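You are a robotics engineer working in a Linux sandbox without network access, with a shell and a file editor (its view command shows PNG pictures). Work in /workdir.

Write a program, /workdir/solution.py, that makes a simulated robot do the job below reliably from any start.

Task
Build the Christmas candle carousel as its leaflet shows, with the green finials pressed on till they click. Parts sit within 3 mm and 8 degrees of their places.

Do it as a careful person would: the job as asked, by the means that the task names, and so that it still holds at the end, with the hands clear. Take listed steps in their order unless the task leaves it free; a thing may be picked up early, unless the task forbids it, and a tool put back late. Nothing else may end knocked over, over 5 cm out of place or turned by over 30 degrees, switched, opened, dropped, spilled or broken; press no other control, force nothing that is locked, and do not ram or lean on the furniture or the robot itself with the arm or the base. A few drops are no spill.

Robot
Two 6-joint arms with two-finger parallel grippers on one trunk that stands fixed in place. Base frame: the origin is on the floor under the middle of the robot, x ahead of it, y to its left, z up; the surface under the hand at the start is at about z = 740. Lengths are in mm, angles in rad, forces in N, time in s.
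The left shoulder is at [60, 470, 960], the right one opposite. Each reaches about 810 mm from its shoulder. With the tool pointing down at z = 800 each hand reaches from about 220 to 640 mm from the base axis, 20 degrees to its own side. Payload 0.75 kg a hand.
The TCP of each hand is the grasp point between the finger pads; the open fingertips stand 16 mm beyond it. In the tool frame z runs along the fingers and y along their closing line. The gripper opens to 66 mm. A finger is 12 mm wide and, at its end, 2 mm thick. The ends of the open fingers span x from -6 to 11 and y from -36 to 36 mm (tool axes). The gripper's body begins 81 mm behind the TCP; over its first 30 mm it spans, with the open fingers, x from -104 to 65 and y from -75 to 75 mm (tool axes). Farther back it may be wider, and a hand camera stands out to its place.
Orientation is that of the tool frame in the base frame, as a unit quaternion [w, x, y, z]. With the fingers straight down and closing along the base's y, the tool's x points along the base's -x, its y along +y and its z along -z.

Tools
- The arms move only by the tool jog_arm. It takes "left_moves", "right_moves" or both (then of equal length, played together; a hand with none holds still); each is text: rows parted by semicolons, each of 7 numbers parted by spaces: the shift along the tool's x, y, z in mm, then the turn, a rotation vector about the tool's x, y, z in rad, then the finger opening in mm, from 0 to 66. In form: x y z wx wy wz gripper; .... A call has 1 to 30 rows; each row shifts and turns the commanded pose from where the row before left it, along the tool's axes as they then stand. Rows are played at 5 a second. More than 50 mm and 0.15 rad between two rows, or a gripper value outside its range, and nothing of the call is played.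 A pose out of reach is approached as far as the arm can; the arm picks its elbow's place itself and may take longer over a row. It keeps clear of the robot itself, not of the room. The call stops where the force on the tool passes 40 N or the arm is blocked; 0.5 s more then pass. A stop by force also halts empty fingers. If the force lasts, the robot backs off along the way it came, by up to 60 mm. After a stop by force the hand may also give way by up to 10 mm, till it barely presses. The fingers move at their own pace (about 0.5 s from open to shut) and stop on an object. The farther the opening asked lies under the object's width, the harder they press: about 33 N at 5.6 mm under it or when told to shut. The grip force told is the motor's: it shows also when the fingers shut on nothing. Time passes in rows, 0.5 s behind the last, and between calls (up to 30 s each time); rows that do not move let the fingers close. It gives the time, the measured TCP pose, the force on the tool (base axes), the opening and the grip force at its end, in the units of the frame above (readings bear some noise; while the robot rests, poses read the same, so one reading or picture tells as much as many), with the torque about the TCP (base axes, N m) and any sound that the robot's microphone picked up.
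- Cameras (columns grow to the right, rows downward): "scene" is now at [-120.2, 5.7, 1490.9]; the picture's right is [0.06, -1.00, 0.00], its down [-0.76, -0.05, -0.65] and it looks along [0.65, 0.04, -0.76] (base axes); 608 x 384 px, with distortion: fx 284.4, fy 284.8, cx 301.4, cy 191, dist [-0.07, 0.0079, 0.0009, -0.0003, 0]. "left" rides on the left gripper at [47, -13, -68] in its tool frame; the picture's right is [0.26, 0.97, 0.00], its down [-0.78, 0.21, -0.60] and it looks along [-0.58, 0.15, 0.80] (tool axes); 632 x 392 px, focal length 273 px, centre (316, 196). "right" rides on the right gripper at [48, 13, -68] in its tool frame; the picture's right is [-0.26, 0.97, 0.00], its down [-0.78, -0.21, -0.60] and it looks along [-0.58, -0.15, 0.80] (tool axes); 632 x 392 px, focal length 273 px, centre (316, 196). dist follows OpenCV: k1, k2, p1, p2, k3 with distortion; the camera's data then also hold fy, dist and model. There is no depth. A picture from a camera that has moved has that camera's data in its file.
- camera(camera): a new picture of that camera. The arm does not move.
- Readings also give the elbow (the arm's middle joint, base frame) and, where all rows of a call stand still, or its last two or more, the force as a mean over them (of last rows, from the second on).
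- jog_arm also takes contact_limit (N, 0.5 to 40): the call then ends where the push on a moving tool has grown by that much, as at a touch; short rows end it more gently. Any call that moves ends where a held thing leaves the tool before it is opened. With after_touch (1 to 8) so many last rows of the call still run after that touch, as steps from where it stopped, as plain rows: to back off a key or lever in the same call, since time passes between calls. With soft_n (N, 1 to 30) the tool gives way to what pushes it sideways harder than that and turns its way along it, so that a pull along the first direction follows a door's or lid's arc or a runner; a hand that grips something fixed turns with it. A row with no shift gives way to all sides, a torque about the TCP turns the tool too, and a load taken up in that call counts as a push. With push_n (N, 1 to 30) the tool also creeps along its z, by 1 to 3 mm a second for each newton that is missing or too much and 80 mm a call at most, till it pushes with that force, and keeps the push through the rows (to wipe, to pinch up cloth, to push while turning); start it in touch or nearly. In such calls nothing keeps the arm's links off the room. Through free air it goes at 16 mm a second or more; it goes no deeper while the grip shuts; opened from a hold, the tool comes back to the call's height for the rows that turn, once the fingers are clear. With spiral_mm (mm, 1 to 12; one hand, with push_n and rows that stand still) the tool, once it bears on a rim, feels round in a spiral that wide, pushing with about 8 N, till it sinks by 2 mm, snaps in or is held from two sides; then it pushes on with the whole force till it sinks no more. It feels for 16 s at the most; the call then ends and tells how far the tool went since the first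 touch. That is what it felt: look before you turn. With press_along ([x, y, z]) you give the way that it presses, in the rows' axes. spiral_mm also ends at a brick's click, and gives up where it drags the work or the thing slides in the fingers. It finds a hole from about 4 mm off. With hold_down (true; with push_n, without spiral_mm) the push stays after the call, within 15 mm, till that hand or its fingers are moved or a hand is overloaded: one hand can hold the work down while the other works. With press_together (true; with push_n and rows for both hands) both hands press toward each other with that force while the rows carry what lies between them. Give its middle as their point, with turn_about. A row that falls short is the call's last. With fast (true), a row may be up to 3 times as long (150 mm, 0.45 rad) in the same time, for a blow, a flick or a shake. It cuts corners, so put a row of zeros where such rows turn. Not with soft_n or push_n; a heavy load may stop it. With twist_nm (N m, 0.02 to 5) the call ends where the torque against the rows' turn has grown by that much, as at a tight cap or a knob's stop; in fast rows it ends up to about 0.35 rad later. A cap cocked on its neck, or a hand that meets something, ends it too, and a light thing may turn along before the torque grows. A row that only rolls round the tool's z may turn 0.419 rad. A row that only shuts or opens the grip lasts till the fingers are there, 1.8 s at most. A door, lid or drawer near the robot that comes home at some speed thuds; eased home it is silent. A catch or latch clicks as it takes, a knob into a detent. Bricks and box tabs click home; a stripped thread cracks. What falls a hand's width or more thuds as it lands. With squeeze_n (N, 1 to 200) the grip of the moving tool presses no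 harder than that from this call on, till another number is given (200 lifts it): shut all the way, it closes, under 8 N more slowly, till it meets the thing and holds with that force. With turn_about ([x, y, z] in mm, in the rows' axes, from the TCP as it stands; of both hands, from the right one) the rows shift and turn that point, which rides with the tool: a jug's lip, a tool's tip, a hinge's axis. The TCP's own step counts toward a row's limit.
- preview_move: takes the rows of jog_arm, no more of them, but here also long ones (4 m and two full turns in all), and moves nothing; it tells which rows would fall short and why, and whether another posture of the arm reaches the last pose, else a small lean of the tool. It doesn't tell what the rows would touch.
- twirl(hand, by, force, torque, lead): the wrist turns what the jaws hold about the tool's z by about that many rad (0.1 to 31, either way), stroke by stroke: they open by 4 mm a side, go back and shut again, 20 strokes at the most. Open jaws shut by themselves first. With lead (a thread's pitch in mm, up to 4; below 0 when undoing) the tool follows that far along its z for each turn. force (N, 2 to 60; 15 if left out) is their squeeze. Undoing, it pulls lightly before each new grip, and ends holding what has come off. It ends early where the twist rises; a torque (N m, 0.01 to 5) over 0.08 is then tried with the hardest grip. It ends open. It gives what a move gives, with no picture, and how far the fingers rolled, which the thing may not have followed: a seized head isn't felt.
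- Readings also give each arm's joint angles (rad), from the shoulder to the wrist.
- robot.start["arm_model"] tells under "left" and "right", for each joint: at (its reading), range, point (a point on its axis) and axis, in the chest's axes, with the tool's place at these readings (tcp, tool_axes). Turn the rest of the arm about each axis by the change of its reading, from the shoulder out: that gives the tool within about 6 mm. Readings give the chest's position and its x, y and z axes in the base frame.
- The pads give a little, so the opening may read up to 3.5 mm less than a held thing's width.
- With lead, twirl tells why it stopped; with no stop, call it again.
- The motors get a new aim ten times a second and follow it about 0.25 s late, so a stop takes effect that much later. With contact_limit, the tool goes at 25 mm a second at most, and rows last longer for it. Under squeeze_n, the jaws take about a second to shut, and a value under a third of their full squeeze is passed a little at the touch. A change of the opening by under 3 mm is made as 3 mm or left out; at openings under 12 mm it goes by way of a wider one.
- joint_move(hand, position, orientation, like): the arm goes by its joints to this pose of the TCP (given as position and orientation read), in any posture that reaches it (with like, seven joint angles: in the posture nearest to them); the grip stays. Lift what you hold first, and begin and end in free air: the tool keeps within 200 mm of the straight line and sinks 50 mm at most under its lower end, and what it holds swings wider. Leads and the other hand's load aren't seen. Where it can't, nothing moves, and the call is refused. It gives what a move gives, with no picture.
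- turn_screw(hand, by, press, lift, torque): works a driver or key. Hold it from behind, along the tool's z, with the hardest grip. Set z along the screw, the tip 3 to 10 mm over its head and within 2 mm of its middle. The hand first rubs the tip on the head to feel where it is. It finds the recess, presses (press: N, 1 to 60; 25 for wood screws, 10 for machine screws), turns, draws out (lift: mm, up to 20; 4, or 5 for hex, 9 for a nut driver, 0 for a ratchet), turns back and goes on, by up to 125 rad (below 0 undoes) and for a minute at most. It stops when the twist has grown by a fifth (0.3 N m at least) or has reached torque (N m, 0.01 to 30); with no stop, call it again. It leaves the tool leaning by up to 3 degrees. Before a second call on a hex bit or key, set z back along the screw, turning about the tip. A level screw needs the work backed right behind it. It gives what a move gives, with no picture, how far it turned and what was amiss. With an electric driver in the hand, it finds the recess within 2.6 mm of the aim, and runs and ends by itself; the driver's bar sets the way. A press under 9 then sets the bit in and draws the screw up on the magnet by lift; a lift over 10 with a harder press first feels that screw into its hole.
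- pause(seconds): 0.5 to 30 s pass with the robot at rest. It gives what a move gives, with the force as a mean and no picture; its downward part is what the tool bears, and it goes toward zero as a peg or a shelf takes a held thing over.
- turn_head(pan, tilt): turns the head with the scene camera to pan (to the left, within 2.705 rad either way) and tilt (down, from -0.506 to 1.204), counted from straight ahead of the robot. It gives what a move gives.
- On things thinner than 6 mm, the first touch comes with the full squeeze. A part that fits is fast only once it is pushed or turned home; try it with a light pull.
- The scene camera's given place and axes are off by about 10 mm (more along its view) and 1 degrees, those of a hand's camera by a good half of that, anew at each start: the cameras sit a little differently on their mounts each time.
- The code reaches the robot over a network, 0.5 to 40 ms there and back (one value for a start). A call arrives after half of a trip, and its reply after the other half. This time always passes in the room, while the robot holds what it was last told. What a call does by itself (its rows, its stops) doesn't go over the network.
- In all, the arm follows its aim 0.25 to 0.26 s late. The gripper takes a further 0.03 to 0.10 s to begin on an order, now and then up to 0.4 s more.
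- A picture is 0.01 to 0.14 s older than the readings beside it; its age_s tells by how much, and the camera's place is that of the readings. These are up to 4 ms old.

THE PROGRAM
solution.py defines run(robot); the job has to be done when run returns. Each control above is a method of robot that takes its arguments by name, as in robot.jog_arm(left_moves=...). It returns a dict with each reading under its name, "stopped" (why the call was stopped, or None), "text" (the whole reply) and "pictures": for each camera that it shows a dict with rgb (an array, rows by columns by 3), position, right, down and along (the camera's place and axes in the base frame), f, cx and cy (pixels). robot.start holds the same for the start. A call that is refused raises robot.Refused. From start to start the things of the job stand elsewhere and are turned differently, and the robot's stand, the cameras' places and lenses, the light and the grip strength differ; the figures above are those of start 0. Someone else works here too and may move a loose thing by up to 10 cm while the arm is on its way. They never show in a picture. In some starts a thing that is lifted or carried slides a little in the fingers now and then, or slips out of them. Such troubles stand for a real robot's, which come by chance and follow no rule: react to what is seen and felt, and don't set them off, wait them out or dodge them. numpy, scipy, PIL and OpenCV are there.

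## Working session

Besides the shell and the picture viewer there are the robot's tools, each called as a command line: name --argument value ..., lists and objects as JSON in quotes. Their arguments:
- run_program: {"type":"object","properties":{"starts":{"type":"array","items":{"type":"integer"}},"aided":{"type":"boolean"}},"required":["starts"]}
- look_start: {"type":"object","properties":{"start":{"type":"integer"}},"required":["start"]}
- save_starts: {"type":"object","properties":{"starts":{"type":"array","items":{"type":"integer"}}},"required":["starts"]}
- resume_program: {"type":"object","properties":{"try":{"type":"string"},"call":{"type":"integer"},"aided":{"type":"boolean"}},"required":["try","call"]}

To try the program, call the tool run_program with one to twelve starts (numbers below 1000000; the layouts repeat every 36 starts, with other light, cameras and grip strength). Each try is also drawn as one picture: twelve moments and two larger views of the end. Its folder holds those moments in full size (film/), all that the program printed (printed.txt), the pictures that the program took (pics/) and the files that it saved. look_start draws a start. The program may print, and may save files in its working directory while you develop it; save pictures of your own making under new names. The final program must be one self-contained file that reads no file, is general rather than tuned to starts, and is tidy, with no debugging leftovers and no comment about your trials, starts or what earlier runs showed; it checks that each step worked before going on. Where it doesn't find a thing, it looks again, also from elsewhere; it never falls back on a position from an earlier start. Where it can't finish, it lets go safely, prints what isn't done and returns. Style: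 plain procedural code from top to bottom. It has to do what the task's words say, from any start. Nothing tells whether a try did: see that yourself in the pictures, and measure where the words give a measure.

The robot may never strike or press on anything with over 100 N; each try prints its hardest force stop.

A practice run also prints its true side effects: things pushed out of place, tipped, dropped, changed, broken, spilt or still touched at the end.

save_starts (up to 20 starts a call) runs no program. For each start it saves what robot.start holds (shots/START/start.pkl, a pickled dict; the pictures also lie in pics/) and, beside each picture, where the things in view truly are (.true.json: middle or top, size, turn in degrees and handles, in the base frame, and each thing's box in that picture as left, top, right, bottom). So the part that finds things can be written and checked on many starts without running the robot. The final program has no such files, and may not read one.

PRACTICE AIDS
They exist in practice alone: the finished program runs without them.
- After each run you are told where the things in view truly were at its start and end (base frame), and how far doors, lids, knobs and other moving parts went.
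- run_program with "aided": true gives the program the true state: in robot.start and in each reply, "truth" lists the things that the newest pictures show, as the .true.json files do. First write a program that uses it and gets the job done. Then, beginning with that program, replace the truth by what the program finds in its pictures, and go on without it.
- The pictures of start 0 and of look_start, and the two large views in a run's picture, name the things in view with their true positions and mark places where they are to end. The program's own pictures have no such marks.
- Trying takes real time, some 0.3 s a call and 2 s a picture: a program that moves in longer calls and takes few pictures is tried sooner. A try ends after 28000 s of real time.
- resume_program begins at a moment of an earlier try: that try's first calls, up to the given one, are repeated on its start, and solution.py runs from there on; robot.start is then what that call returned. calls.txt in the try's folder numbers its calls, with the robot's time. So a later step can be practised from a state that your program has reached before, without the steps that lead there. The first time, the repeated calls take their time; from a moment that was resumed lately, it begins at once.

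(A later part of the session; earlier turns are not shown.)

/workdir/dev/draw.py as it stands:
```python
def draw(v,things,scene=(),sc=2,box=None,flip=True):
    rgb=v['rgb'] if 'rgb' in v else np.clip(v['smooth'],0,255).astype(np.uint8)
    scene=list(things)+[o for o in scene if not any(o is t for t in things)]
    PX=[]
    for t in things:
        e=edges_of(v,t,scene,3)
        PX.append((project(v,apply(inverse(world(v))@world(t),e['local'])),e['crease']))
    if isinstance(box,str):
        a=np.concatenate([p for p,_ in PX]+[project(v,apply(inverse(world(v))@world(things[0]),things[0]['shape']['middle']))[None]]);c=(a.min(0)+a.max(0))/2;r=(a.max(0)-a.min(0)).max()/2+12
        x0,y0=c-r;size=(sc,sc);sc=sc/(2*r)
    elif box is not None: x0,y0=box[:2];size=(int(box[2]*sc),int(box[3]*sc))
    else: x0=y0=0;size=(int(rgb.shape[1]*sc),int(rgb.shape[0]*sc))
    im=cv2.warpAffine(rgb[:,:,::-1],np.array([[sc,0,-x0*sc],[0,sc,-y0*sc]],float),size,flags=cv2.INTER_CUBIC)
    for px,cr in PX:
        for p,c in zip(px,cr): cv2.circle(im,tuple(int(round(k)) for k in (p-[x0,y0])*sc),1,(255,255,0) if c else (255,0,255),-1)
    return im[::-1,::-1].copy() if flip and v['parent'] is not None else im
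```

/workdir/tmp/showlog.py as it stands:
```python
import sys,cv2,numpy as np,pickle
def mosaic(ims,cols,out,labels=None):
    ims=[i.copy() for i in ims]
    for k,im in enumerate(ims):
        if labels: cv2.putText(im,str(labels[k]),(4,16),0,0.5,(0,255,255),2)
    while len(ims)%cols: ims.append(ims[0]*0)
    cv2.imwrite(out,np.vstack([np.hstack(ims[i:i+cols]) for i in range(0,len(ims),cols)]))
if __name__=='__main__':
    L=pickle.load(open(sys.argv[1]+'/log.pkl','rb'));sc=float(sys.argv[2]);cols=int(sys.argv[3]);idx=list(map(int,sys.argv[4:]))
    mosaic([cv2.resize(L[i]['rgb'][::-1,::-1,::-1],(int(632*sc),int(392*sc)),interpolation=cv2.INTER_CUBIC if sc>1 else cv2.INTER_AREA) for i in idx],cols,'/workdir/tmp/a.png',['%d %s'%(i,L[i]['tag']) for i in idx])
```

```bash
cd /workdir && cat src/h_find.py src/i_calibrate.py
```

```text
# ---------------------------------------------------------------- finding things

def describe(count, colour, heart, tilts=(0,), spins=(0,), proof=0.45):
    """A kind of thing: how many there are, its main colour and the height of that colour's middle, the tilts (degrees)
    in which it may rest, the turns about its axis that look different, and how well pictures must bear it out."""
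    return dict(count=count, colour=colour, heart=heart, tilts=np.radians(tilts), spins=np.array(spins), proof=proof)


KINDS = dict(base=describe(1, WOOD, 17, spins=around(8, np.pi / 2)),
             board=describe(1, WOOD, 18, spins=around(30, np.pi)),
             rack=describe(1, WOOD, 18, spins=around(15, np.pi / 2)),
             leaflet=describe(1, PALE, 150, proof=0.4),
             cross=describe(1, RED, 11, spins=around(12, np.pi / 2), proof=0.4),
             rotor=describe(1, RED, 18, spins=around(5, np.pi / 4), proof=0.33),
             platform=describe(1, WOOD, 40, spins=around(8, 2 * np.pi / 3)),
             pillar=describe(4, WOOD, 85, (90,)),
             candle=describe(4, PALE, 35, (0, 90), proof=0.5),
             singer=describe(3, RED, 14, (0, 91.5, 36, 62, 118, 145)),
             finial=describe(4, GREEN, 10, (0, 99, 50, 140)))
TOOL_DOUBT = np.array([0.6, 0.6, 0.6, 0.002, 0.002, 0.002])


def standing_on(kind, T, floor):
    """The pose T, raised or lowered till a thing of this kind touches the floor."""
    radius, height = SHAPES[kind]['cones'][:, 4:6].T
    lowest = -6.5 if kind == 'platform' else (height * T[2, 2] - radius * np.sin(lean(T))).min(initial=0)
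    return rise(floor - lowest - T[2, 3]) @ T


def stances(kind):
    """The ways in which a thing of this kind may rest on a floor at height 0."""
    about = KINDS[kind]
    headings = lambda tilt: around(int(np.sin(tilt) * (8 + SHAPES[kind]['reach'] / 2))) if tilt else about['spins']
    return np.array([standing_on(kind, rz(a) @ ry(tilt), 0) for tilt in about['tilts'] for a in headings(tilt)])


def every(kind):
    return [thing for thing in THINGS if thing['kind'] == kind]


def the(kind):
    return every(kind)[0]


def make_thing(kind, T, parent=None):
    return node(T, SHAPES[kind], parent, kind=kind, seated=False, sure=False)


def heart(thing):
    return apply(world(thing), [0, 0, KINDS[thing['kind']]['heart']])


def loosely(thing, sideways, upward, tilt, spin):
    """A thing with the spread of its pose, given in the room's axes, as fit wants it."""
    axes = np.kron(np.eye(2), world(thing)[:3, :3])
    return thing, axes.T @ np.diag(np.square([sideways, sideways, upward, tilt, tilt, spin])) @ axes


def backdrop():
    return SURROUNDINGS[:1] + THINGS


def skin_of(view, thing, edges, scene):
    """Points on a thing that the view should show, with their colours."""
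    T = inverse(world(view)) @ world(thing)
    pixels = project(view, apply(T, edges['local']))
    rays = sight(view, grid(*np.linspace(pixels.min(0), pixels.max(0), 16)[1:-1].T))
    depth, colour, owner = cast_all(view, scene, rays)
    return apply(inverse(T), rays[owner == 0] * depth[owner == 0, None]), colour[owner == 0]


def likeness(view, thing, scene, shifts):
    """For the thing shifted by each of these: how well its edges and how well its colours agree with the view."""
    scene = [thing] + [other for other in scene if other is not thing]
    edges = edges_of(view, thing, scene, 5.0)
    if len(edges['local']) < 6:
        return np.zeros((2, len(shifts)))
    skin, colours = skin_of(view, thing, edges, scene)
    to_camera = inverse(world(view))
    moved = (shifts @ to_camera[:3, :3].T).astype(np.float32)
    on_edge, on_skin = (project(view, apply(to_camera @ world(thing), points).astype(np.float32)[:, None] + moved)
                        for points in (edges['local'], skin))
    seen = in_sight(view, on_skin)
    agree = (seen & (value_at(view['colours'], on_skin) >> colours[:, None])).sum(0)
    return np.array([edge_scores(view, edges, on_edge), agree / (0.7 * seen.sum(0) + 0.3 * len(skin) + 1)])


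def covered_by(view, things, margin):
    """Which pixels of the view these things cover."""
    height, width = view['free'].shape
    rows, columns = np.arange(1, height, 3), np.arange(1, width, 3)
    owner = cast_all(view, things, sight(view, grid(rows, columns)[:, ::-1]))[2].reshape(len(rows), len(columns))
    covered = cv2.resize((owner >= 0).astype(np.float32), (width, height))
    return cv2.dilate(covered, np.ones((2 * margin + 1,) * 2)) > 0.5


def on_level(view, pixels, height):
    """Where the rays of these pixels meet a level plane."""
    camera = world(view)
    rays = sight(view, pixels) @ camera[:3, :3].T
    return camera[:3, 3] + rays * (height - camera[2, 3]) / np.minimum(rays[:, 2:], -1e-3)


def flat_things():
    return every('base') + every('rack') + every('board')


def floor_under(points):
    """Height of the table, board or base under the points."""
    return TABLE_TOP + BOARD * (distances(points * [1, 1, 0] + [0, 0, TABLE_TOP + 14], flat_things()) < 1)


def sunk(thing):
    """How deep a thing seems to stick in the floor under it."""
    return (standing_on(thing['kind'], world(thing), floor_under(heart(thing))) - world(thing))[2, 3]


def guesses(view, kind, middle=(470, 60), reach=(280, 640)):
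    """The poses, with their scores, in which the view is most like showing one more thing of this kind."""
    about, poses = KINDS[kind], stances(kind)
    hearts = apply(poses, [0, 0, about['heart']])
    view = dict(view, free=view['free'] & ~covered_by(view, resting(*flat_things()), 1))
    mask = (view['colours'] >> about['colour']) & view['free']
    mask = cv2.morphologyEx(cv2.morphologyEx(mask, cv2.MORPH_OPEN, np.ones((3, 3))), cv2.MORPH_CLOSE, np.ones((13, 13)))
    pixels = np.argwhere(mask[::2, ::2])[:, ::-1] * 2
    tile = pixels // 60 @ [1, 100]
    found = []
    for floor in (TABLE_TOP, TABLE_TOP + BOARD):
        places = on_level(view, pixels, floor + np.median(hearts[:, 2]))
        inside = (np.abs(places[:, :2] - middle) < reach).all(1)
        for number in np.unique(tile[inside & (floor_under(places) == floor)]):
            for stance, to_heart in zip(poses, hearts):
                feet = on_level(view, pixels[inside & (tile == number)], floor + to_heart[2]) - to_heart
                thing = make_thing(kind, shift(feet.mean(0)) @ stance)
                edges, colours = likeness(view, thing, SURROUNDINGS[:1] + flat_things(), feet - feet.mean(0))
                score = edges * colours ** 2
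                found.append((score.max(), shift(feet[score.argmax()]) @ stance))
    return sorted(found, key=lambda guess: -guess[0])[:60]


def seek(view, thing, sideways, upward=0, spins=(0,)):
    """The pose near a thing's own at which the view is most like showing it."""
    T = world(thing)
    step = max(2 * length(T[:3, 3] - world(view)[:3, 3]) / view['f'], sideways / 14)
    across = np.arange(-sideways, sideways + step / 2, step)
    shifts = grid(across, across, np.linspace(-upward, upward, 2 * int(upward / step / 2) + 1))
    best, best_score = T, 0
    for spin in spins:
        trial = node(shift(T[:3, 3]) @ rz(spin) @ shift(-T[:3, 3]) @ T, thing['shape'])
        edges, colours = likeness(view, trial, [other for other in backdrop() if other is not thing], shifts)
        score = edges * colours ** 2 * (1 - 0.1 * (length(shifts) / sideways) ** 2)
        if score.max() > best_score:
            best, best_score = shift(shifts[score.argmax()]) @ trial['T'], score.max()
    return best


def support(views, thing):
    """How well, from 0 to 1, the views bear out that the thing is where it is thought to be."""
    scene = [thing] + [other for other in backdrop() if other is not thing]
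    total, weights = 0.0, 0.2
    for view in views:
        edges = edges_of(view, thing, scene)
        if len(edges['local']):
            pixels = project(view, apply(inverse(world(view)) @ world(thing), edges['local']))
            offset, distinct = find_edges(view, edges, pixels, 3)
            hits = np.average(np.minimum(1.5 * distinct, 1) * np.clip(2 - np.abs(offset), 0, 1),
                              weights=np.where(edges['crease'], 0.2, 1))
            weight = min(len(pixels) / 60, 2)
            total += weight * hits * min(1.15 * likeness(view, thing, scene, np.zeros((1, 3)))[1, 0], 1)
            weights += weight
    return total / weights


def best_views(views, thing, count):
    scene = [thing] + [other for other in backdrop() if other is not thing]
    return sorted(views, key=lambda view: -len(edges_of(view, thing, scene, 5.0)['local']))[:count]


def refine(views, thing):
    """Fits a resting thing to the views that show it best, and returns how well they bear it out."""
    tilt = 0.003 if thing['kind'] not in HANDLING else 0.02 if lean(world(thing)) < 0.2 else 0.15
    views = best_views(views, thing, 5)
    fit(views[:4], [thing], [loosely(thing, 6, 1 + 15 * tilt, tilt, 0.3)], backdrop(), (6, 4, 3, 2))
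    return support(views, thing)


def track(views, thing, reach, spins=(0,)):
    """Looks for a known thing within reach of its place; tells whether it is there, and then notes its pose."""
    start = thing['T']
    trials = [(KINDS[thing['kind']]['proof'] - 0.05, start)]
    for view in best_views(views, thing, 2):
        hang(thing, thing['parent'], seek(view, thing, reach, 0, spins))
        trials.append((refine(views, thing), thing['T']))
        thing['T'] = start
    thing['T'] = max(trials, key=lambda trial: trial[0])[1]
    dbg('track', thing['kind'], [round(t[0], 2) for t in trials[1:]], heart(thing), 'by', thing['T'][:3, 3] - start[:3, 3])
    return thing['T'] is not start


def missing(kind):
    return KINDS[kind]['count'] - len(every(kind))


def candidates(view, views, kind, **where):
    """Things of a kind that this view may show, the one that all the views bear out best first."""
    found = []
    for score, T in guesses(view, kind, **where):
        thing = make_thing(kind, T)
        if score > 0.17 and len(found) < 20 and sum(length(heart(thing) - heart(other)) < 20 for _, other in found) < 7:
            refine([view], thing)
            found.append((refine(views, thing) - 0.25 * (sunk(thing) > 6 and lean(thing['T']) < 0.2), thing))
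    return sorted(found, key=lambda entry: -entry[0])


def spot(view, views, kind):
    """Adds the missing things of a kind that this view shows."""
    taken = []
    for score, thing in candidates(view, views, kind):
        ray = unit(apply(inverse(world(view)), [heart(thing)]))
        if missing(kind) and distances(heart(thing), resting()) > 2 and cast_all(view, taken, ray)[2] < 0:
            dbg(score > 0.3 and ('spot', kind, heart(thing).round(), np.degrees(lean(thing['T'])).round(), score))
            if score > KINDS[kind]['proof']:
                taken.append(thing)
                THINGS.append(thing)


def stock_rack(views):
    """Adds the pillars and candles in the rack's holes, whichever way round the rack lies."""
    stocks = [[make_thing(kind, rz(a) @ shift([x, y, 6.5]), the('rack'))
               for kind, x in (('pillar', 81), ('candle', 27)) for y in (-81, -27, 27, 81)] for a in around(4)]
    THINGS.extend(max(stocks, key=lambda stock: sum(support(views, thing) for thing in stock)))


def hunt(kinds, middle, views):
    """Looks the table over, first round the middle, till no thing of these kinds is missing."""
    cells = grid(range(260, 700, 20), range(-440, 660, 20), [0])
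    cells[:, 2] = floor_under(cells) + 10
    unseen = 0.01 + np.exp(-(length(cells[:, :2] - middle[:2]) / 150) ** 2)
    nearness = np.exp(-(length(cells[:, None] - cells) / 50) ** 2)
    for number in range(len(views) + 16):
        if not any(map(missing, kinds)):
            return
        if number >= len(views):
            best = np.argmax(nearness @ unseen * np.sqrt(unseen))
            sights = cells[np.argsort(-nearness[best] * unseen)[:3]]
            unseen *= 1 - 0.4 * nearness[best]
            try:
                views.append(view_of(cells[best], (200, 240, 290, 340), (1.3, 0.9)[number % 2], sights=sights))
            except Trouble:
                continue
        view = views[min(number, len(views) - 1)]
        for kind in filter(missing, kinds):
            spot(view, views, kind)
        points = apply(inverse(world(view)), cells)
        shown = in_sight(view, project(view, points)) & (cast_all(view, THINGS, unit(points))[0] > length(points))
        unseen *= 1 - shown * np.minimum(0.8, (200 / length(points)) ** 2)
    raise Trouble('not to be found: ' + ', '.join(filter(missing, kinds)))


def find_cloth(views):
    """Adds to the surroundings the space that looks yellow from all sides."""
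    cells = grid(range(260, 760, 16), range(-560, 860, 16), TABLE_TOP + np.arange(10, 110, 10))
    seen, yellow = np.zeros((2, len(cells)))
    for view in views:
        mask = cv2.morphologyEx((view['colours'] >> YELLOW) & 1, cv2.MORPH_CLOSE, np.ones((15, 15)))
        pixels = project(view, apply(inverse(world(view)), cells))
        seen += in_sight(view, pixels)
        yellow += in_sight(view, pixels) & value_at(cv2.morphologyEx(mask, cv2.MORPH_OPEN, np.ones((11, 11))), pixels)
    solid = (yellow >= np.maximum(0.8 * seen, 3)) & (floor_under(cells) == TABLE_TOP)
    filled = cells[np.minimum.accumulate(solid.reshape(-1, 10), 1).ravel()]
    columns = {(x, y): (x, y, 0, 0, 11, TABLE_TOP, z + 5) for x, y, z in filled}
    dbg('cloth', len(columns), len(columns) and (filled.min(0), filled.max(0)))
    if columns:
        SURROUNDINGS.append(node(np.eye(4), make_shape(bulk=list(columns.values()))))


def forget(part):
    THINGS[:] = [thing for thing in THINGS if thing is not part]


def examine(part):
    """Looks closely at a part from two sides, and hunts for it if it is not there."""
    kind, middle = part['kind'], heart(part)
    views = [view_of(middle, (150, 190, 240, 300), 1.2, ignored=[part])]
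    azimuth = heading(middle - world(views[0])[:3, 3]) + np.array([-1.4, 1.4])
    views.append(view_of(middle, (150, 190, 240, 300), 0.7, azimuth=azimuth, ignored=[part]))
    score = refine(views, part) if track(views, part, 15) else 0
    forget(part)
    for view in views if score < 0.72 or kind == 'finial' else []:
        for better, other in candidates(view, views, kind, middle=middle[:2], reach=35)[:1]:
            if better > score:
                score = better
                hang(part, None, other['T'])
    dbg('examine', kind, heart(part), np.degrees(lean(world(part))), score, 'moved', heart(part) - middle)
    dbg_draw('examine', views, [part])
    if score > KINDS[kind]['proof'] - 0.05:
        part['sure'] = True
        THINGS.append(part)
    hunt([kind], middle, views)
# ---------------------------------------------------------------- calibrating the arms

def find_layout(robot):
    """Finds the base and the boards with the head's camera."""
    SURROUNDINGS[:] = [node(shift([560, 0, TABLE_TOP]), slab(400, 900, -40, 0, PALE)),
                       node(shift([0, 0, TABLE_TOP]), slab(175, 560, 0, 160))]
    SURROUNDINGS.extend(node(shift(arm['shoulder']), slab(60, 60, -80, 45)) for arm in ARMS)
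    SURROUNDINGS.append(node(shift([560, 0, TABLE_TOP]), slab(130, 600, 0, 180)))
    for arm in ARMS:
        park(arm)
    for pan, tilt in ((0, 0.85), (0.2, 0.75), (-0.2, 0.95)):
        hear(robot.turn_head(pan=pan, tilt=tilt))
        view = look_from_head(robot)
        THINGS.clear()
        for kind in ('board', 'base', 'rack'):
            unused = dict(view, free=view['free'] & ~covered_by(view, THINGS, 0))
            for score, T in guesses(unused, kind)[:1]:
                if score > 0.2:
                    THINGS.append(make_thing(kind, T))
                    fit([view], THINGS[-1:], [loosely(THINGS[-1], 10, 0.1, 0.001, 0.1)], backdrop(), (3, 3, 2))
        if len(THINGS) == 3:
            return view
    raise Trouble('the base and the boards are not to be seen')


def find_mount(arm):
    """Finds where the camera sits on the hand from how it sees the fingers; tells whether they were clear."""
    view = look(arm, masked=False)
    tool = view['parent']
    shifts = grid(np.arange(-10, 11, 1.5), np.arange(-10, 11, 1.5), np.arange(-26, 27, 2))
    edges, colours = likeness(view, tool, [], -shifts @ world(view)[:3, :3].T)
    view['T'] = view['T'] @ shift(shifts[np.argmax(edges * colours)])
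    fit([view], [tool], [(view, [5, 5, 5, 0.006, 0.006, 0.006])], reaches=(8, 6, 4, 3, 2, 2))
    dbg('mount', arm['name'], between(arm['mount'], view['T']) * [1, 1, 1, 1e3, 1e3, 1e3], tool['share'])
    dbg_draw('fingers', [view], [tool])
    if tool['share'] > 0.3:
        arm.update(mount=view['T'], tint=table_tint(view))
    return tool['share'] > 0.3


def take_fix(arm, view):
    """Notes where the tool stands to the base, as this view shows it."""
    base, tool = the('base'), view['parent']
    T = seek(view, base, 56, 24, (-0.08, 0, 0.08)) if len(arm['fixes']) < 4 else seek(view, base, 20, 8)
    tool['T'] = base['T'] @ inverse(T) @ tool['T']
    for reaches in ((12, 10, 8, 6), (6, 4, 3, 2, 2)):
        spread = fit([view], [base], [(tool, [20, 20, 20, 0.08, 0.08, 0.08])], backdrop(), reaches)
    dbg(base['share'] < 0.65 and ('fix', arm['name'], base['share'], between(tool_at(arm, arm['q']), tool['T'])))
    dbg_draw('fix', [view], [base])
    if base['share'] > 0.55:
        spread = spread + np.diag(np.square([0.25, 0.25, 0.25, 0.001, 0.001, 0.001]))
        arm['fixes'].append((arm['q'], inverse(base['T']) @ tool['T'], inverse(np.linalg.cholesky(spread))))


def solve_fixes():
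    """Finds the arms' errors and the place of the base that best explain all fixes; returns the worst misfit."""
    base = the('base')
    start = base['T']
    own_spread = [0.02, 0.012, 0.012, 0.06, 0.04, 0.05, 1.2, 1, 1.5, 0.008, 0.008, 0.001, 3, 3, 3, 0.007, 0.007, 0.001]
    spread = np.r_[own_spread, own_spread, 30, 30, 0.1]

    def misses(x):
        values = x * spread
        base['T'] = start @ shift([values[36], values[37], 0]) @ rz(values[38])
        found = [x]
        for arm, (offsets, flange, footing) in zip(ARMS, values[:36].reshape(2, 3, 6)):
            arm.update(offsets=offsets, flange=twist(flange),
                       footing=shift(arm['shoulder']) @ twist(footing) @ shift(-arm['shoulder']))
            if arm['fixes']:
                q, seen, weight = map(np.array, zip(*arm['fixes']))
                found.append((weight @ between(base['T'] @ seen, tool_at(arm, q))[..., None]).ravel())
        return np.concatenate(found)

    return np.abs(misses(least_squares(misses, np.zeros(39), loss='soft_l1', f_scale=2.5, max_nfev=25).x)).max()


def calibrate(arm):
    """Looks at the base in postures that differ as much as may be."""
    middle = heart(the('base'))
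    poses, q, _ = outlooks(arm, middle, (190, 250, 320, 390), (-0.5, 0, 0.5))
    q = q[(strain(arm, q, steering=False) < 1) & (np.abs(q[:, 3]) < 1.7) & (np.abs(q[:, 5]) < 2.3)]
    q = q[room(arm, q, 66, obstacles(), None, 14) > 11]
    taken, mounted = [], False
    goal = viewpoint(arm, middle, (250, 300, 350), 0.9, heading(middle - arm['shoulder']))
    while len(arm['fixes']) < 12 and len(taken) < 17:
        taken.append(goal)
        if route(arm, goal):
            travel(arm, goal)
            grip(arm, 66)
            mounted = mounted or find_mount(arm)
            if mounted:
                take_fix(arm, look(arm))
                solve_fixes()
        novelty = length((q[:, None] - taken) * [2, 2, 1.5, 1, 1, 0.7]).min(1)
        goal = q[np.argmin(np.abs(novelty - 1.2 * (len(arm['fixes']) + 0.3)))]
    misfit = solve_fixes()
    dbg('offsets', arm['name'], len(taken), misfit, arm['offsets'] * 1e3, the('base')['T'][:3, 3])
    if len(arm['fixes']) < 9 or misfit > 6:
        raise Trouble('the %s arm could not be calibrated' % arm['name'])


def survey(robot):
    """Calibrates the arms and finds all things."""
    ARMS[:] = [make_arm(robot, 'left', 1), make_arm(robot, 'right', -1)]
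    hear(robot.pause(seconds=0.5))
    head = find_layout(robot)
    base, rack, board = the('base'), the('rack'), the('board')
    middle = shift(base['T'][:3, 3])
    back_wall = node(middle @ shift([150, 0, 0]) @ ry(0.4) @ shift([100, 0, 0]), slab(100, 900, 0, 400))
    unseen = [node(middle @ shift([0, 450, 0]), slab(320, 340, 0, 140)),
              node(middle @ shift([0, -450, 0]), slab(320, 330, 0, 180))]
    SURROUNDINGS[-1:] = [node(shift(board['T'][:3, 3] + [300, -425, 0]), slab(300, 200, 0, 600)), back_wall] + unseen
    for arm in ARMS:
        calibrate(arm)
        park(arm)
    for item in (head, rack, board):
        item['T'] = shift(base['T'][:3, 3]) @ inverse(middle) @ item['T']
    right = [look_at(ARMS[1], heart(board) + [x, y, 0], (250, 290, 330), slope, azimuth)
             for x, y, slope, azimuth in ((0, 0, 0.85, 0), (-30, 0, 1.4, 0.5), (40, 0, 0.9, 1.3))]
    park(ARMS[1])
    left = [look_at(ARMS[0], heart(rack) + [x, y, 0], (240, 280, 320), slope, azimuth)
            for x, y, slope, azimuth in ((0, 0, 0.8, 0), (-80, 0, 1.4, 0), (70, -70, 1.4, 0), (110, 0, 0.9, -1.4),
                                         (60, 170, 1.5, 0), (90, 190, 0.4, 0), (90, 230, 0.9, 1.2))]
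    dbg_save('surveyed')
    if not (track(left, rack, 45, (-0.04, 0, 0.04)) and track(right, board, 45, (-0.04, 0, 0.04))):
        raise Trouble('the boards are not to be seen from the hands')
    fit([head], flat_things(), [(head, [20, 20, 20, 0.03, 0.03, 0.03])], backdrop(), (8, 6, 4, 3, 2))
    THINGS.append(make_thing('leaflet', shift(base['T'][:3, 3] + [185, -40, 0]) @ ry(0.56)))
    del SURROUNDINGS[-2:]
    if track([head], the('leaflet'), 140, np.arange(-0.16, 0.17, 0.04)):
        SURROUNDINGS.pop()
    stock_rack(left)
    fit(left, [rack] + every('pillar') + every('candle'), [loosely(rack, 3, 0.5, 0.002, 0.03)], backdrop(), (4, 3, 2))
    for part in every('pillar') + every('candle'):
        part['sure'] = refine(left, part) > 0.5
        dbg('stock', part['kind'], part['T'][:3, 3], support(best_views(left, part, 5), part))
    find_cloth(left + [head])
    hunt(('platform', 'cross', 'rotor'), heart(board), right)
    hunt(('singer', 'finial'), heart(rack), left)
```

```bash
cd /workdir && cat build.py lg dev/resume.py dev/ed.py; ls dev; cat dev/dbg*.py 2>/dev/null | head -80
```

```text
import glob,sys,re,ast
def source(dev,extra=None):
    s='\n\n'.join(open(f).read() for f in sorted(glob.glob('/workdir/src/*.py')))
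    if dev: return s+'\n\n'+open('/workdir/dev/hooks.py').read()+('\n'+open(extra).read() if extra else '')+'\nrun=dbg_wrap(run)\n'
    drop=set()
    for n in ast.walk(ast.parse(s)):
        if isinstance(n,ast.Expr) and isinstance(n.value,ast.Call) and getattr(n.value.func,'id','').startswith('dbg'):
            drop|=set(range(n.lineno,n.end_lineno+1))
    return ''.join(l for i,l in enumerate(s.splitlines(True),1) if i not in drop).replace(' as refusal:',':')
if __name__=='__main__':
    dev=sys.argv[1]=='dev'
    s=source(dev,sys.argv[2] if len(sys.argv)>2 else None);compile(s,'s','exec')
    open('/workdir/solution.py','w').write(s);print(len(s.splitlines()),'lines')
#!/bin/bash
# lg RUN [from-pattern]
f=$(ls -d /workdir/runs/$(printf %03d ${1%_*})_*start${1#*_})/log.txt
sed -n "/${2:-.}/,\$p" $f | grep -v "^  \|^Trace\|^$\|${X:-settle}" | sed 's/np.float64//g;s/  */ /g;s/\[ /[/g;s/ \]/]/g' | cut -c1-${W:-190}
# resume.py RUN TAG 'code'  -> builds solution.py that restores the state and runs code
from common import *
import base64,zlib,subprocess
D=load(sys.argv[1]);tag,call,state=[s for s in D['states'] if s[0]==sys.argv[2]][-1]
code=sys.argv[3] if len(sys.argv)>3 else 'build(robot)'
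open('/workdir/tmp/x_resume.py','w').write(f'''
import base64,zlib
def run(robot):
    a,t,s=pickle.loads(zlib.decompress(base64.b64decode({base64.b64encode(zlib.compress(state))!r})))
    ARMS[:]=a;THINGS[:]=t;SURROUNDINGS[:]=s
    for x in THINGS: x['shape']=SHAPES[x['kind']];x.setdefault('seated',x.get('seat') is not None)
    for x in ARMS:
        x['robot']=robot
        for k,v in make_arm(robot,x['name'],x['side']).items(): x.setdefault(k,v)
    DBG['calls']={call}
    {code}
''')
subprocess.run(['python3','/workdir/build.py','dev','/workdir/tmp/x_resume.py']);print(rundir(sys.argv[1]),'call',call)
import re,glob
def path(f): return glob.glob('/workdir/src/%s_*.py'%f)[0] if len(f)==1 else f
def sub(f,a,b,n=1):
    f=path(f);s=open(f).read();assert a in s,(f,a);open(f,'w').write(s.replace(a,b,n))
def redef(f,name,new=''):
    f=path(f);s=open(f).read();i=re.search(r'^def %s\('%name,s,re.M).start();j=re.search(r'\n\n\n(?=\S)|\Z',s[i:]).end()+i
    open(f,'w').write((s[:i]+(new.strip('\n')+'\n\n\n' if new else '')+s[j:]).rstrip('\n')+'\n')
def add(f,new):
    f=path(f);s=open(f).read();open(f,'w').write(s.rstrip('\n')+'\n\n\n'+new.strip('\n')+'\n')
basecams.pkl
common.py
draw.py
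ed.py
g_arm.py
g_arm2.py
g_arm3.py
g_base.py
g_fing.py
g_fing2.py
g_fing3.py
g_fing4.py
g_hand.py
g_intr.py
g_parts.py
g_parts2.py
g_rotor.py
g_small.py
g_small2.py
g_small3.py
hooks.py
mock.py
resume.py
show.py
t_boards.py
t_cal.py
t_col.py
t_col2.py
t_dbg.py
t_find.py
t_joints.py
t_plan.py
t_rect.py
t_scene.py
x_post.py
x_small.py
x_survey.py
```

```bash
cd /workdir && cat dev/hooks.py dev/common.py
```

```text
import pickle,traceback,time,os
np.set_printoptions(precision=2,suppress=True,linewidth=220)
DBG=dict(log=[],views=[],draws=[],calls=0,t=0,states=[],moves=[])
def dbg(*a):
    if not a or a[0] is None or a[0] is False or a[0] is np.False_: return
    if len(a)==1 and isinstance(a[0],tuple): a=a[0]
    DBG['log'].append('[c%d v%d] '%(DBG['calls'],len(DBG['views'])-1)+' '.join('%.2f'%x if isinstance(x,(float,np.floating)) else str(x) for x in a))
def dbg_view(view,rgb,arm):
    view['id']=len(DBG['views'])
    DBG['views'].append(dict(jpg=cv2.imencode('.jpg',np.clip(rgb+.5,0,255).astype(np.uint8),[cv2.IMWRITE_JPEG_QUALITY,98,cv2.IMWRITE_JPEG_SAMPLING_FACTOR,cv2.IMWRITE_JPEG_SAMPLING_FACTOR_444])[1],f=view['f'],centre=view['centre'],T=world(view),arm=arm and arm['name'],q=arm and arm['q'],width=arm and arm['width'],mount=arm and arm['mount'],command=arm and arm['command'],call=DBG['calls']))
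def dbg_draw(tag,views,things):
    DBG['draws'].append(dict(tag=tag,views=[(v['id'],world(v)) for v in views],things=[(t.get('kind'),world(t)) for t in things],scene=[(t['kind'],world(t)) for t in THINGS if not any(t is o for o in things)]))
def dbg_state():
    return pickle.dumps(([{k:v for k,v in a.items() if k!='robot'} for a in ARMS],THINGS,SURROUNDINGS))
def dbg_save(tag):
    DBG['states'].append((tag,DBG['calls'],dbg_state()));dbg('SAVE',tag)
class DbgRobot:
    def __init__(s,r): s.r=r;s.start=r.start;s.Refused=r.Refused
    def __getattr__(s,n):
        def f(**k):
            DBG['calls']+=1
            r=getattr(s.r,n)(**k)
            if 'time' in r: DBG['t']=r['time']
            DBG['moves'].append((n,k,{a:b for a,b in r.items() if a!='pictures'}))
            return r
        return f
def dbg_wrap(run):
    def f(robot):
        t0=time.time()
        try: run(DbgRobot(robot))
        except Exception: dbg(traceback.format_exc());print(traceback.format_exc().splitlines()[-1])
        dbg('END calls',DBG['calls'],'robot s',DBG['t'],'real',time.time()-t0,'cpu',time.process_time());print(DBG['log'][-1])
        dbg_save('end')
        open('log.txt','w').write('\n'.join(DBG['log'])+'\n');pickle.dump(DBG,open('log.pkl','wb'))
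    return f
import sys,pickle,glob,os,time,json
sys.path.insert(0,'/workdir/tmp');sys.path.insert(0,'/workdir')
def dbg(*a): pass
dbg_view=dbg_draw=dbg_save=dbg
for f in sorted(glob.glob('/workdir/src/*.py')): exec(compile(open(f).read(),f,'exec'))
np.set_printoptions(precision=2,suppress=True,linewidth=200)
from showlog import mosaic
exec(open('/workdir/dev/draw.py').read())
def truth(s):
    seen={}
    for f in glob.glob(f'/workdir/shots/{s%36}/pics/*.true.json'):
        for t in json.load(open(f))['things']: seen[t['name'],tuple(t['centre'])]=t
    return list(seen.values())
def rundir(r):
    if '_' not in str(r): return sorted(glob.glob(f'/workdir/runs/*_start{r}'))[-1]
    a,b=r.split('_');return glob.glob(f'/workdir/runs/{int(a):03d}_*start{b}')[0]
def load(r):
    global D
    D=pickle.load(open(rundir(r)+'/log.pkl','rb'));return D
def restore(k=-1):
    if isinstance(k,str): k=[i for i,s in enumerate(D['states']) if s[0].startswith(k)][-1]
    a,t,s=pickle.loads(D['states'][k][2]);ARMS[:]=a;THINGS[:]=t;SURROUNDINGS[:]=s
    for t in THINGS: t['shape']=SHAPES[t['kind']];t.setdefault('seated',t.get('seat') is not None)
def getview(i,T=None):
    d=D['views'][i];rgb=cv2.imdecode(d['jpg'],1)
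    if d['arm'] is None: v=make_view(rgb,d['f'],d['centre'],d['T'] if T is None else T)
    else:
        if isinstance(T,str): T=tool_at(ARMS[d['arm']=='right'],d['q'])@d['mount']
        tool=node((d['T'] if T is None else T)@inverse(d['mount']),finger_shape(d['width']))
        v=make_view(rgb,d['f'],d['centre'],d['mount'],tool);v['free']&=~covered_by(v,[tool],3)
    v['rgb']=rgb;v['id']=i;return v
```

```bash
cd /workdir && W=260 ./lg 21_16 "plan finial" | head -90
```

```text
[c504 v152] plan finial total [4.09 3.46 12.98 5.84] direct [4.09 3.46 inf inf] pick [1.3 1.52 3.47 0.93] seat [0.79 1.14]
[c504 v152] hold finial left at [342. 360. 749.] lean 97 grasp 28 alpha 52 bent 1 open 32.60 cost 1.92
[c504 v152] hold finial left at [564. 24. 879.] lean 0 grasp 28 alpha 53 bent 1 open 32.60 cost 1.53
[c509 v153] approach finial 0.53 [0.11 -0.47 0.99 -0. -0. 0.]
[c514 v154] approach finial 0.42 [0.03 -0.32 1.53 -0.01 -0.01 -0.]
[c516 v154] gripped 15.60 16.60 [-3.79 -0.75 16.63]
[c519 v154] REFUSED left it found no way there; nothing moved [-0.58 0.57 1.21 -0.92 0.59 -2.]
[c526 v156] measure finial 0.79 base 0.70 shift [-0.13 -0.38 -1.67 0.01 0.07 -0.] off [-1.22 -0.38 23.74 0. 0.07 0.] F [-15.5 9.7 1.7]
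[c529 v158] measure finial 0.76 base 0.65 shift [0.02 0.01 -0.07 0. 0. -0.] off [0.79 -0.87 15.34 0. 0.01 -0.] F [4.7 -3.3 4.]
[c532 v160] measure finial 0.78 base 0.67 shift [0.05 -0.06 -0.06 0. 0. -0.] off [-0.39 1.36 3.66 -0. -0.01 -0.] F [3.7 -2.5 4.1]
[c533 v160] down [1.51 0.23 3.41] [3.6 -0.9 6.8]
[c534 v160] JOG left None time: 622.4
left_position: [568.2, 36.2, 899.1]
left_orientation: [0.279, 0.745, -0.456, 0.398]
left_contact_force: [3.1, 0.1, 9.4]
left_mean force: [1.46, 0.6, 9.19]
left_wrist_torque: [-0.05, 0.15, -0.33]
left_gripper_width: 15.6
left_grip_force: 25.9
left_joint angles: [0.564, 0.764, 0.0, 1.257, 
[c534 v160] press 8 [567.25 21.23 881.76] [3.1 0.1 9.4] -4.45]
right_wrist_torque: [-0.11, 0.05, -0.03]
right_gripper_width: 66.1
right_grip_force: 0.1
right_joint angles: [0.688, 0.578, 0.0, 0.972, 0.188, 1.108, -0.463]
right_elbow: [224.9, -333.8, 1179.0]
left joints allow a turn about the tool's z of: [4.712, -1.396]
chest position: [-0.1, 0.3, 959.8]
chest axes: [[1.0, 0.0, 0.0002], [0.0, 1.0, 0.0], [-0.0002, 0.0, 1.0]]
head pan, tilt: [0.0, 0.85]
[c535 v160] JOG left None time: 624.5
left_position: [569.8, 32.9, 897.6]
left_orientation: [0.282, 0.74, -0.453, 0.409]
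left_contact_force: [1.7, -0.4, 16.5]
left_mean force: [4.81, -1.69, 13.97]
left_wrist_torque: [-0.17, 0.05, -0.28]
left_gripper_width: 15.2
left_grip_force: 26.7
left_joint angles: [0.565, 0.777, 0.0, 1.2
[c535 v160] press 16 [569.07 17.4 880.84] [1.7 -0.4 16.5] -4.25]
right_wrist_torque: [-0.11, -0.02, -0.01]
right_gripper_width: 66.1
right_grip_force: 0.0
right_joint angles: [0.688, 0.578, 0.0, 0.972, 0.188, 1.108, -0.463]
right_elbow: [224.9, -333.8, 1179.0]
left joints allow a turn about the tool's z of: [4.538, -1.396]
chest position: [-0.2, 0.3, 959.8]
chest axes: [[1.0, 0.0, 0.0003], [0.0, 1.0, 0.0], [-0.0003, 0.0, 1.0]]
head pan, tilt: [0.0, 0.85]
[c536 v160] JOG left None time: 626.6
left_position: [571.3, 29.3, 892.0]
left_orientation: [0.287, 0.733, -0.449, 0.423]
left_contact_force: [-0.7, 0.9, 23.7]
left_mean force: [3.61, -1.41, 20.37]
left_wrist_torque: [-0.24, 0.08, -0.25]
left_gripper_width: 15.6
left_grip_force: 27.2
left_joint angles: [0.569, 0.794, 0.0, 1.
[c536 v160] press 24 [570.89 13.17 876.03] [-0.7 0.9 23.7] t_wrist_torque: [-0.11, 0.01, -0.04]
right_gripper_width: 66.1
right_grip_force: 0.0
right_joint angles: [0.688, 0.578, 0.0, 0.972, 0.188, 1.108, -0.463]
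right_elbow: [224.9, -333.8, 1179.0]
left joints allow a turn about the tool's z of: [4.538, -1.571]
chest position: [-0.3, 0.3, 959.8]
chest axes: [[1.0, 0.0, 0.0004], [0.0, 1.0, 0.0], [-0.0004, 0.0, 1.0]]
head pan, tilt: [0.0, 0.85]
heard: snap
[c541 v162] measure finial 0.86 base 0.85 shift [-0.14 0.45 1.67 0.02 0.02 0.03] off [-0.13 0.46 1.67 0.02 0.02 -0.] F [14.4 -9.4 -5.6]
[c541 v162] RESULT finial True 0.85 [-0.13 0.46 1.67 0.02 0.02 -0.]
[c541 v162] SAVE s10
[c541 v162] plan finial total [3.59 12.3 5.09] direct [3.59 inf inf] pick [1.3 3.47 0.93] seat [0.72 0.42]
[c541 v162] hold finial left at [385. 217. 766.] lean 97 grasp 26 alpha 67 bent 1 open 32.60 cost 1.47
[c541 v162] hold finial left at [469. -15. 879.] lean 0 grasp 26 alpha 68 bent 1 open 32.60 cost 2.12
[c548 v163] approach finial 0.69 [-0.83 -0.13 -0.08 0. -0. 0.]
[c552 v164] approach finial 0.65 [-1.54 0.06 0.78 0. -0.01 0.]
[c556 v164] gripped 15.20 16.60 [-4.04 -0.24 16.32]
[c564 v166] measure finial 0.86 base 0.58 shift [1.38 0.04 -0.52 0.03 0.05 -0.] off [4.07 3.33 27.86 0.03 0.05 0.] F [-6.2 12.8 2.6]
[c567 v168] measure finial 0.86 base 0.61 shift [-0.18 0.23 -0.02 0.01 0.01 0.] off [0.3 2.07 11.06 0.03 0.01 -0.] F [-7.9 24.9 3.1]
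[c570 v170] measure finial 0.83 base 0.59 shift [-0.02 0.04 0.09 0. -0. 0.] off [-0.42 0.14 3.81 0. -0.01 0.] F [-3.6 9.2 4.2]
[c571 v170] down [-0.03 -0.53 3.15] [-9.8 22.2 7.3]
[c572 v170] JOG left None time: 674.2
left_position: [457.2, -23.5, 889.0]
left_orientation: [-0.032, 0.801, 0.142, 0.58]
left_contact_force: [-9.8, 18.6, 12.1]
left_mean force: [-8.8, 18.36, 9.36]
left_wrist_torque: [0.15, -0.06, 0.32]
left_gripper_width: 15.2
left_grip_force: 26.5
left_joint angles: [1.192, 1.08, 0.0, 0.81
```

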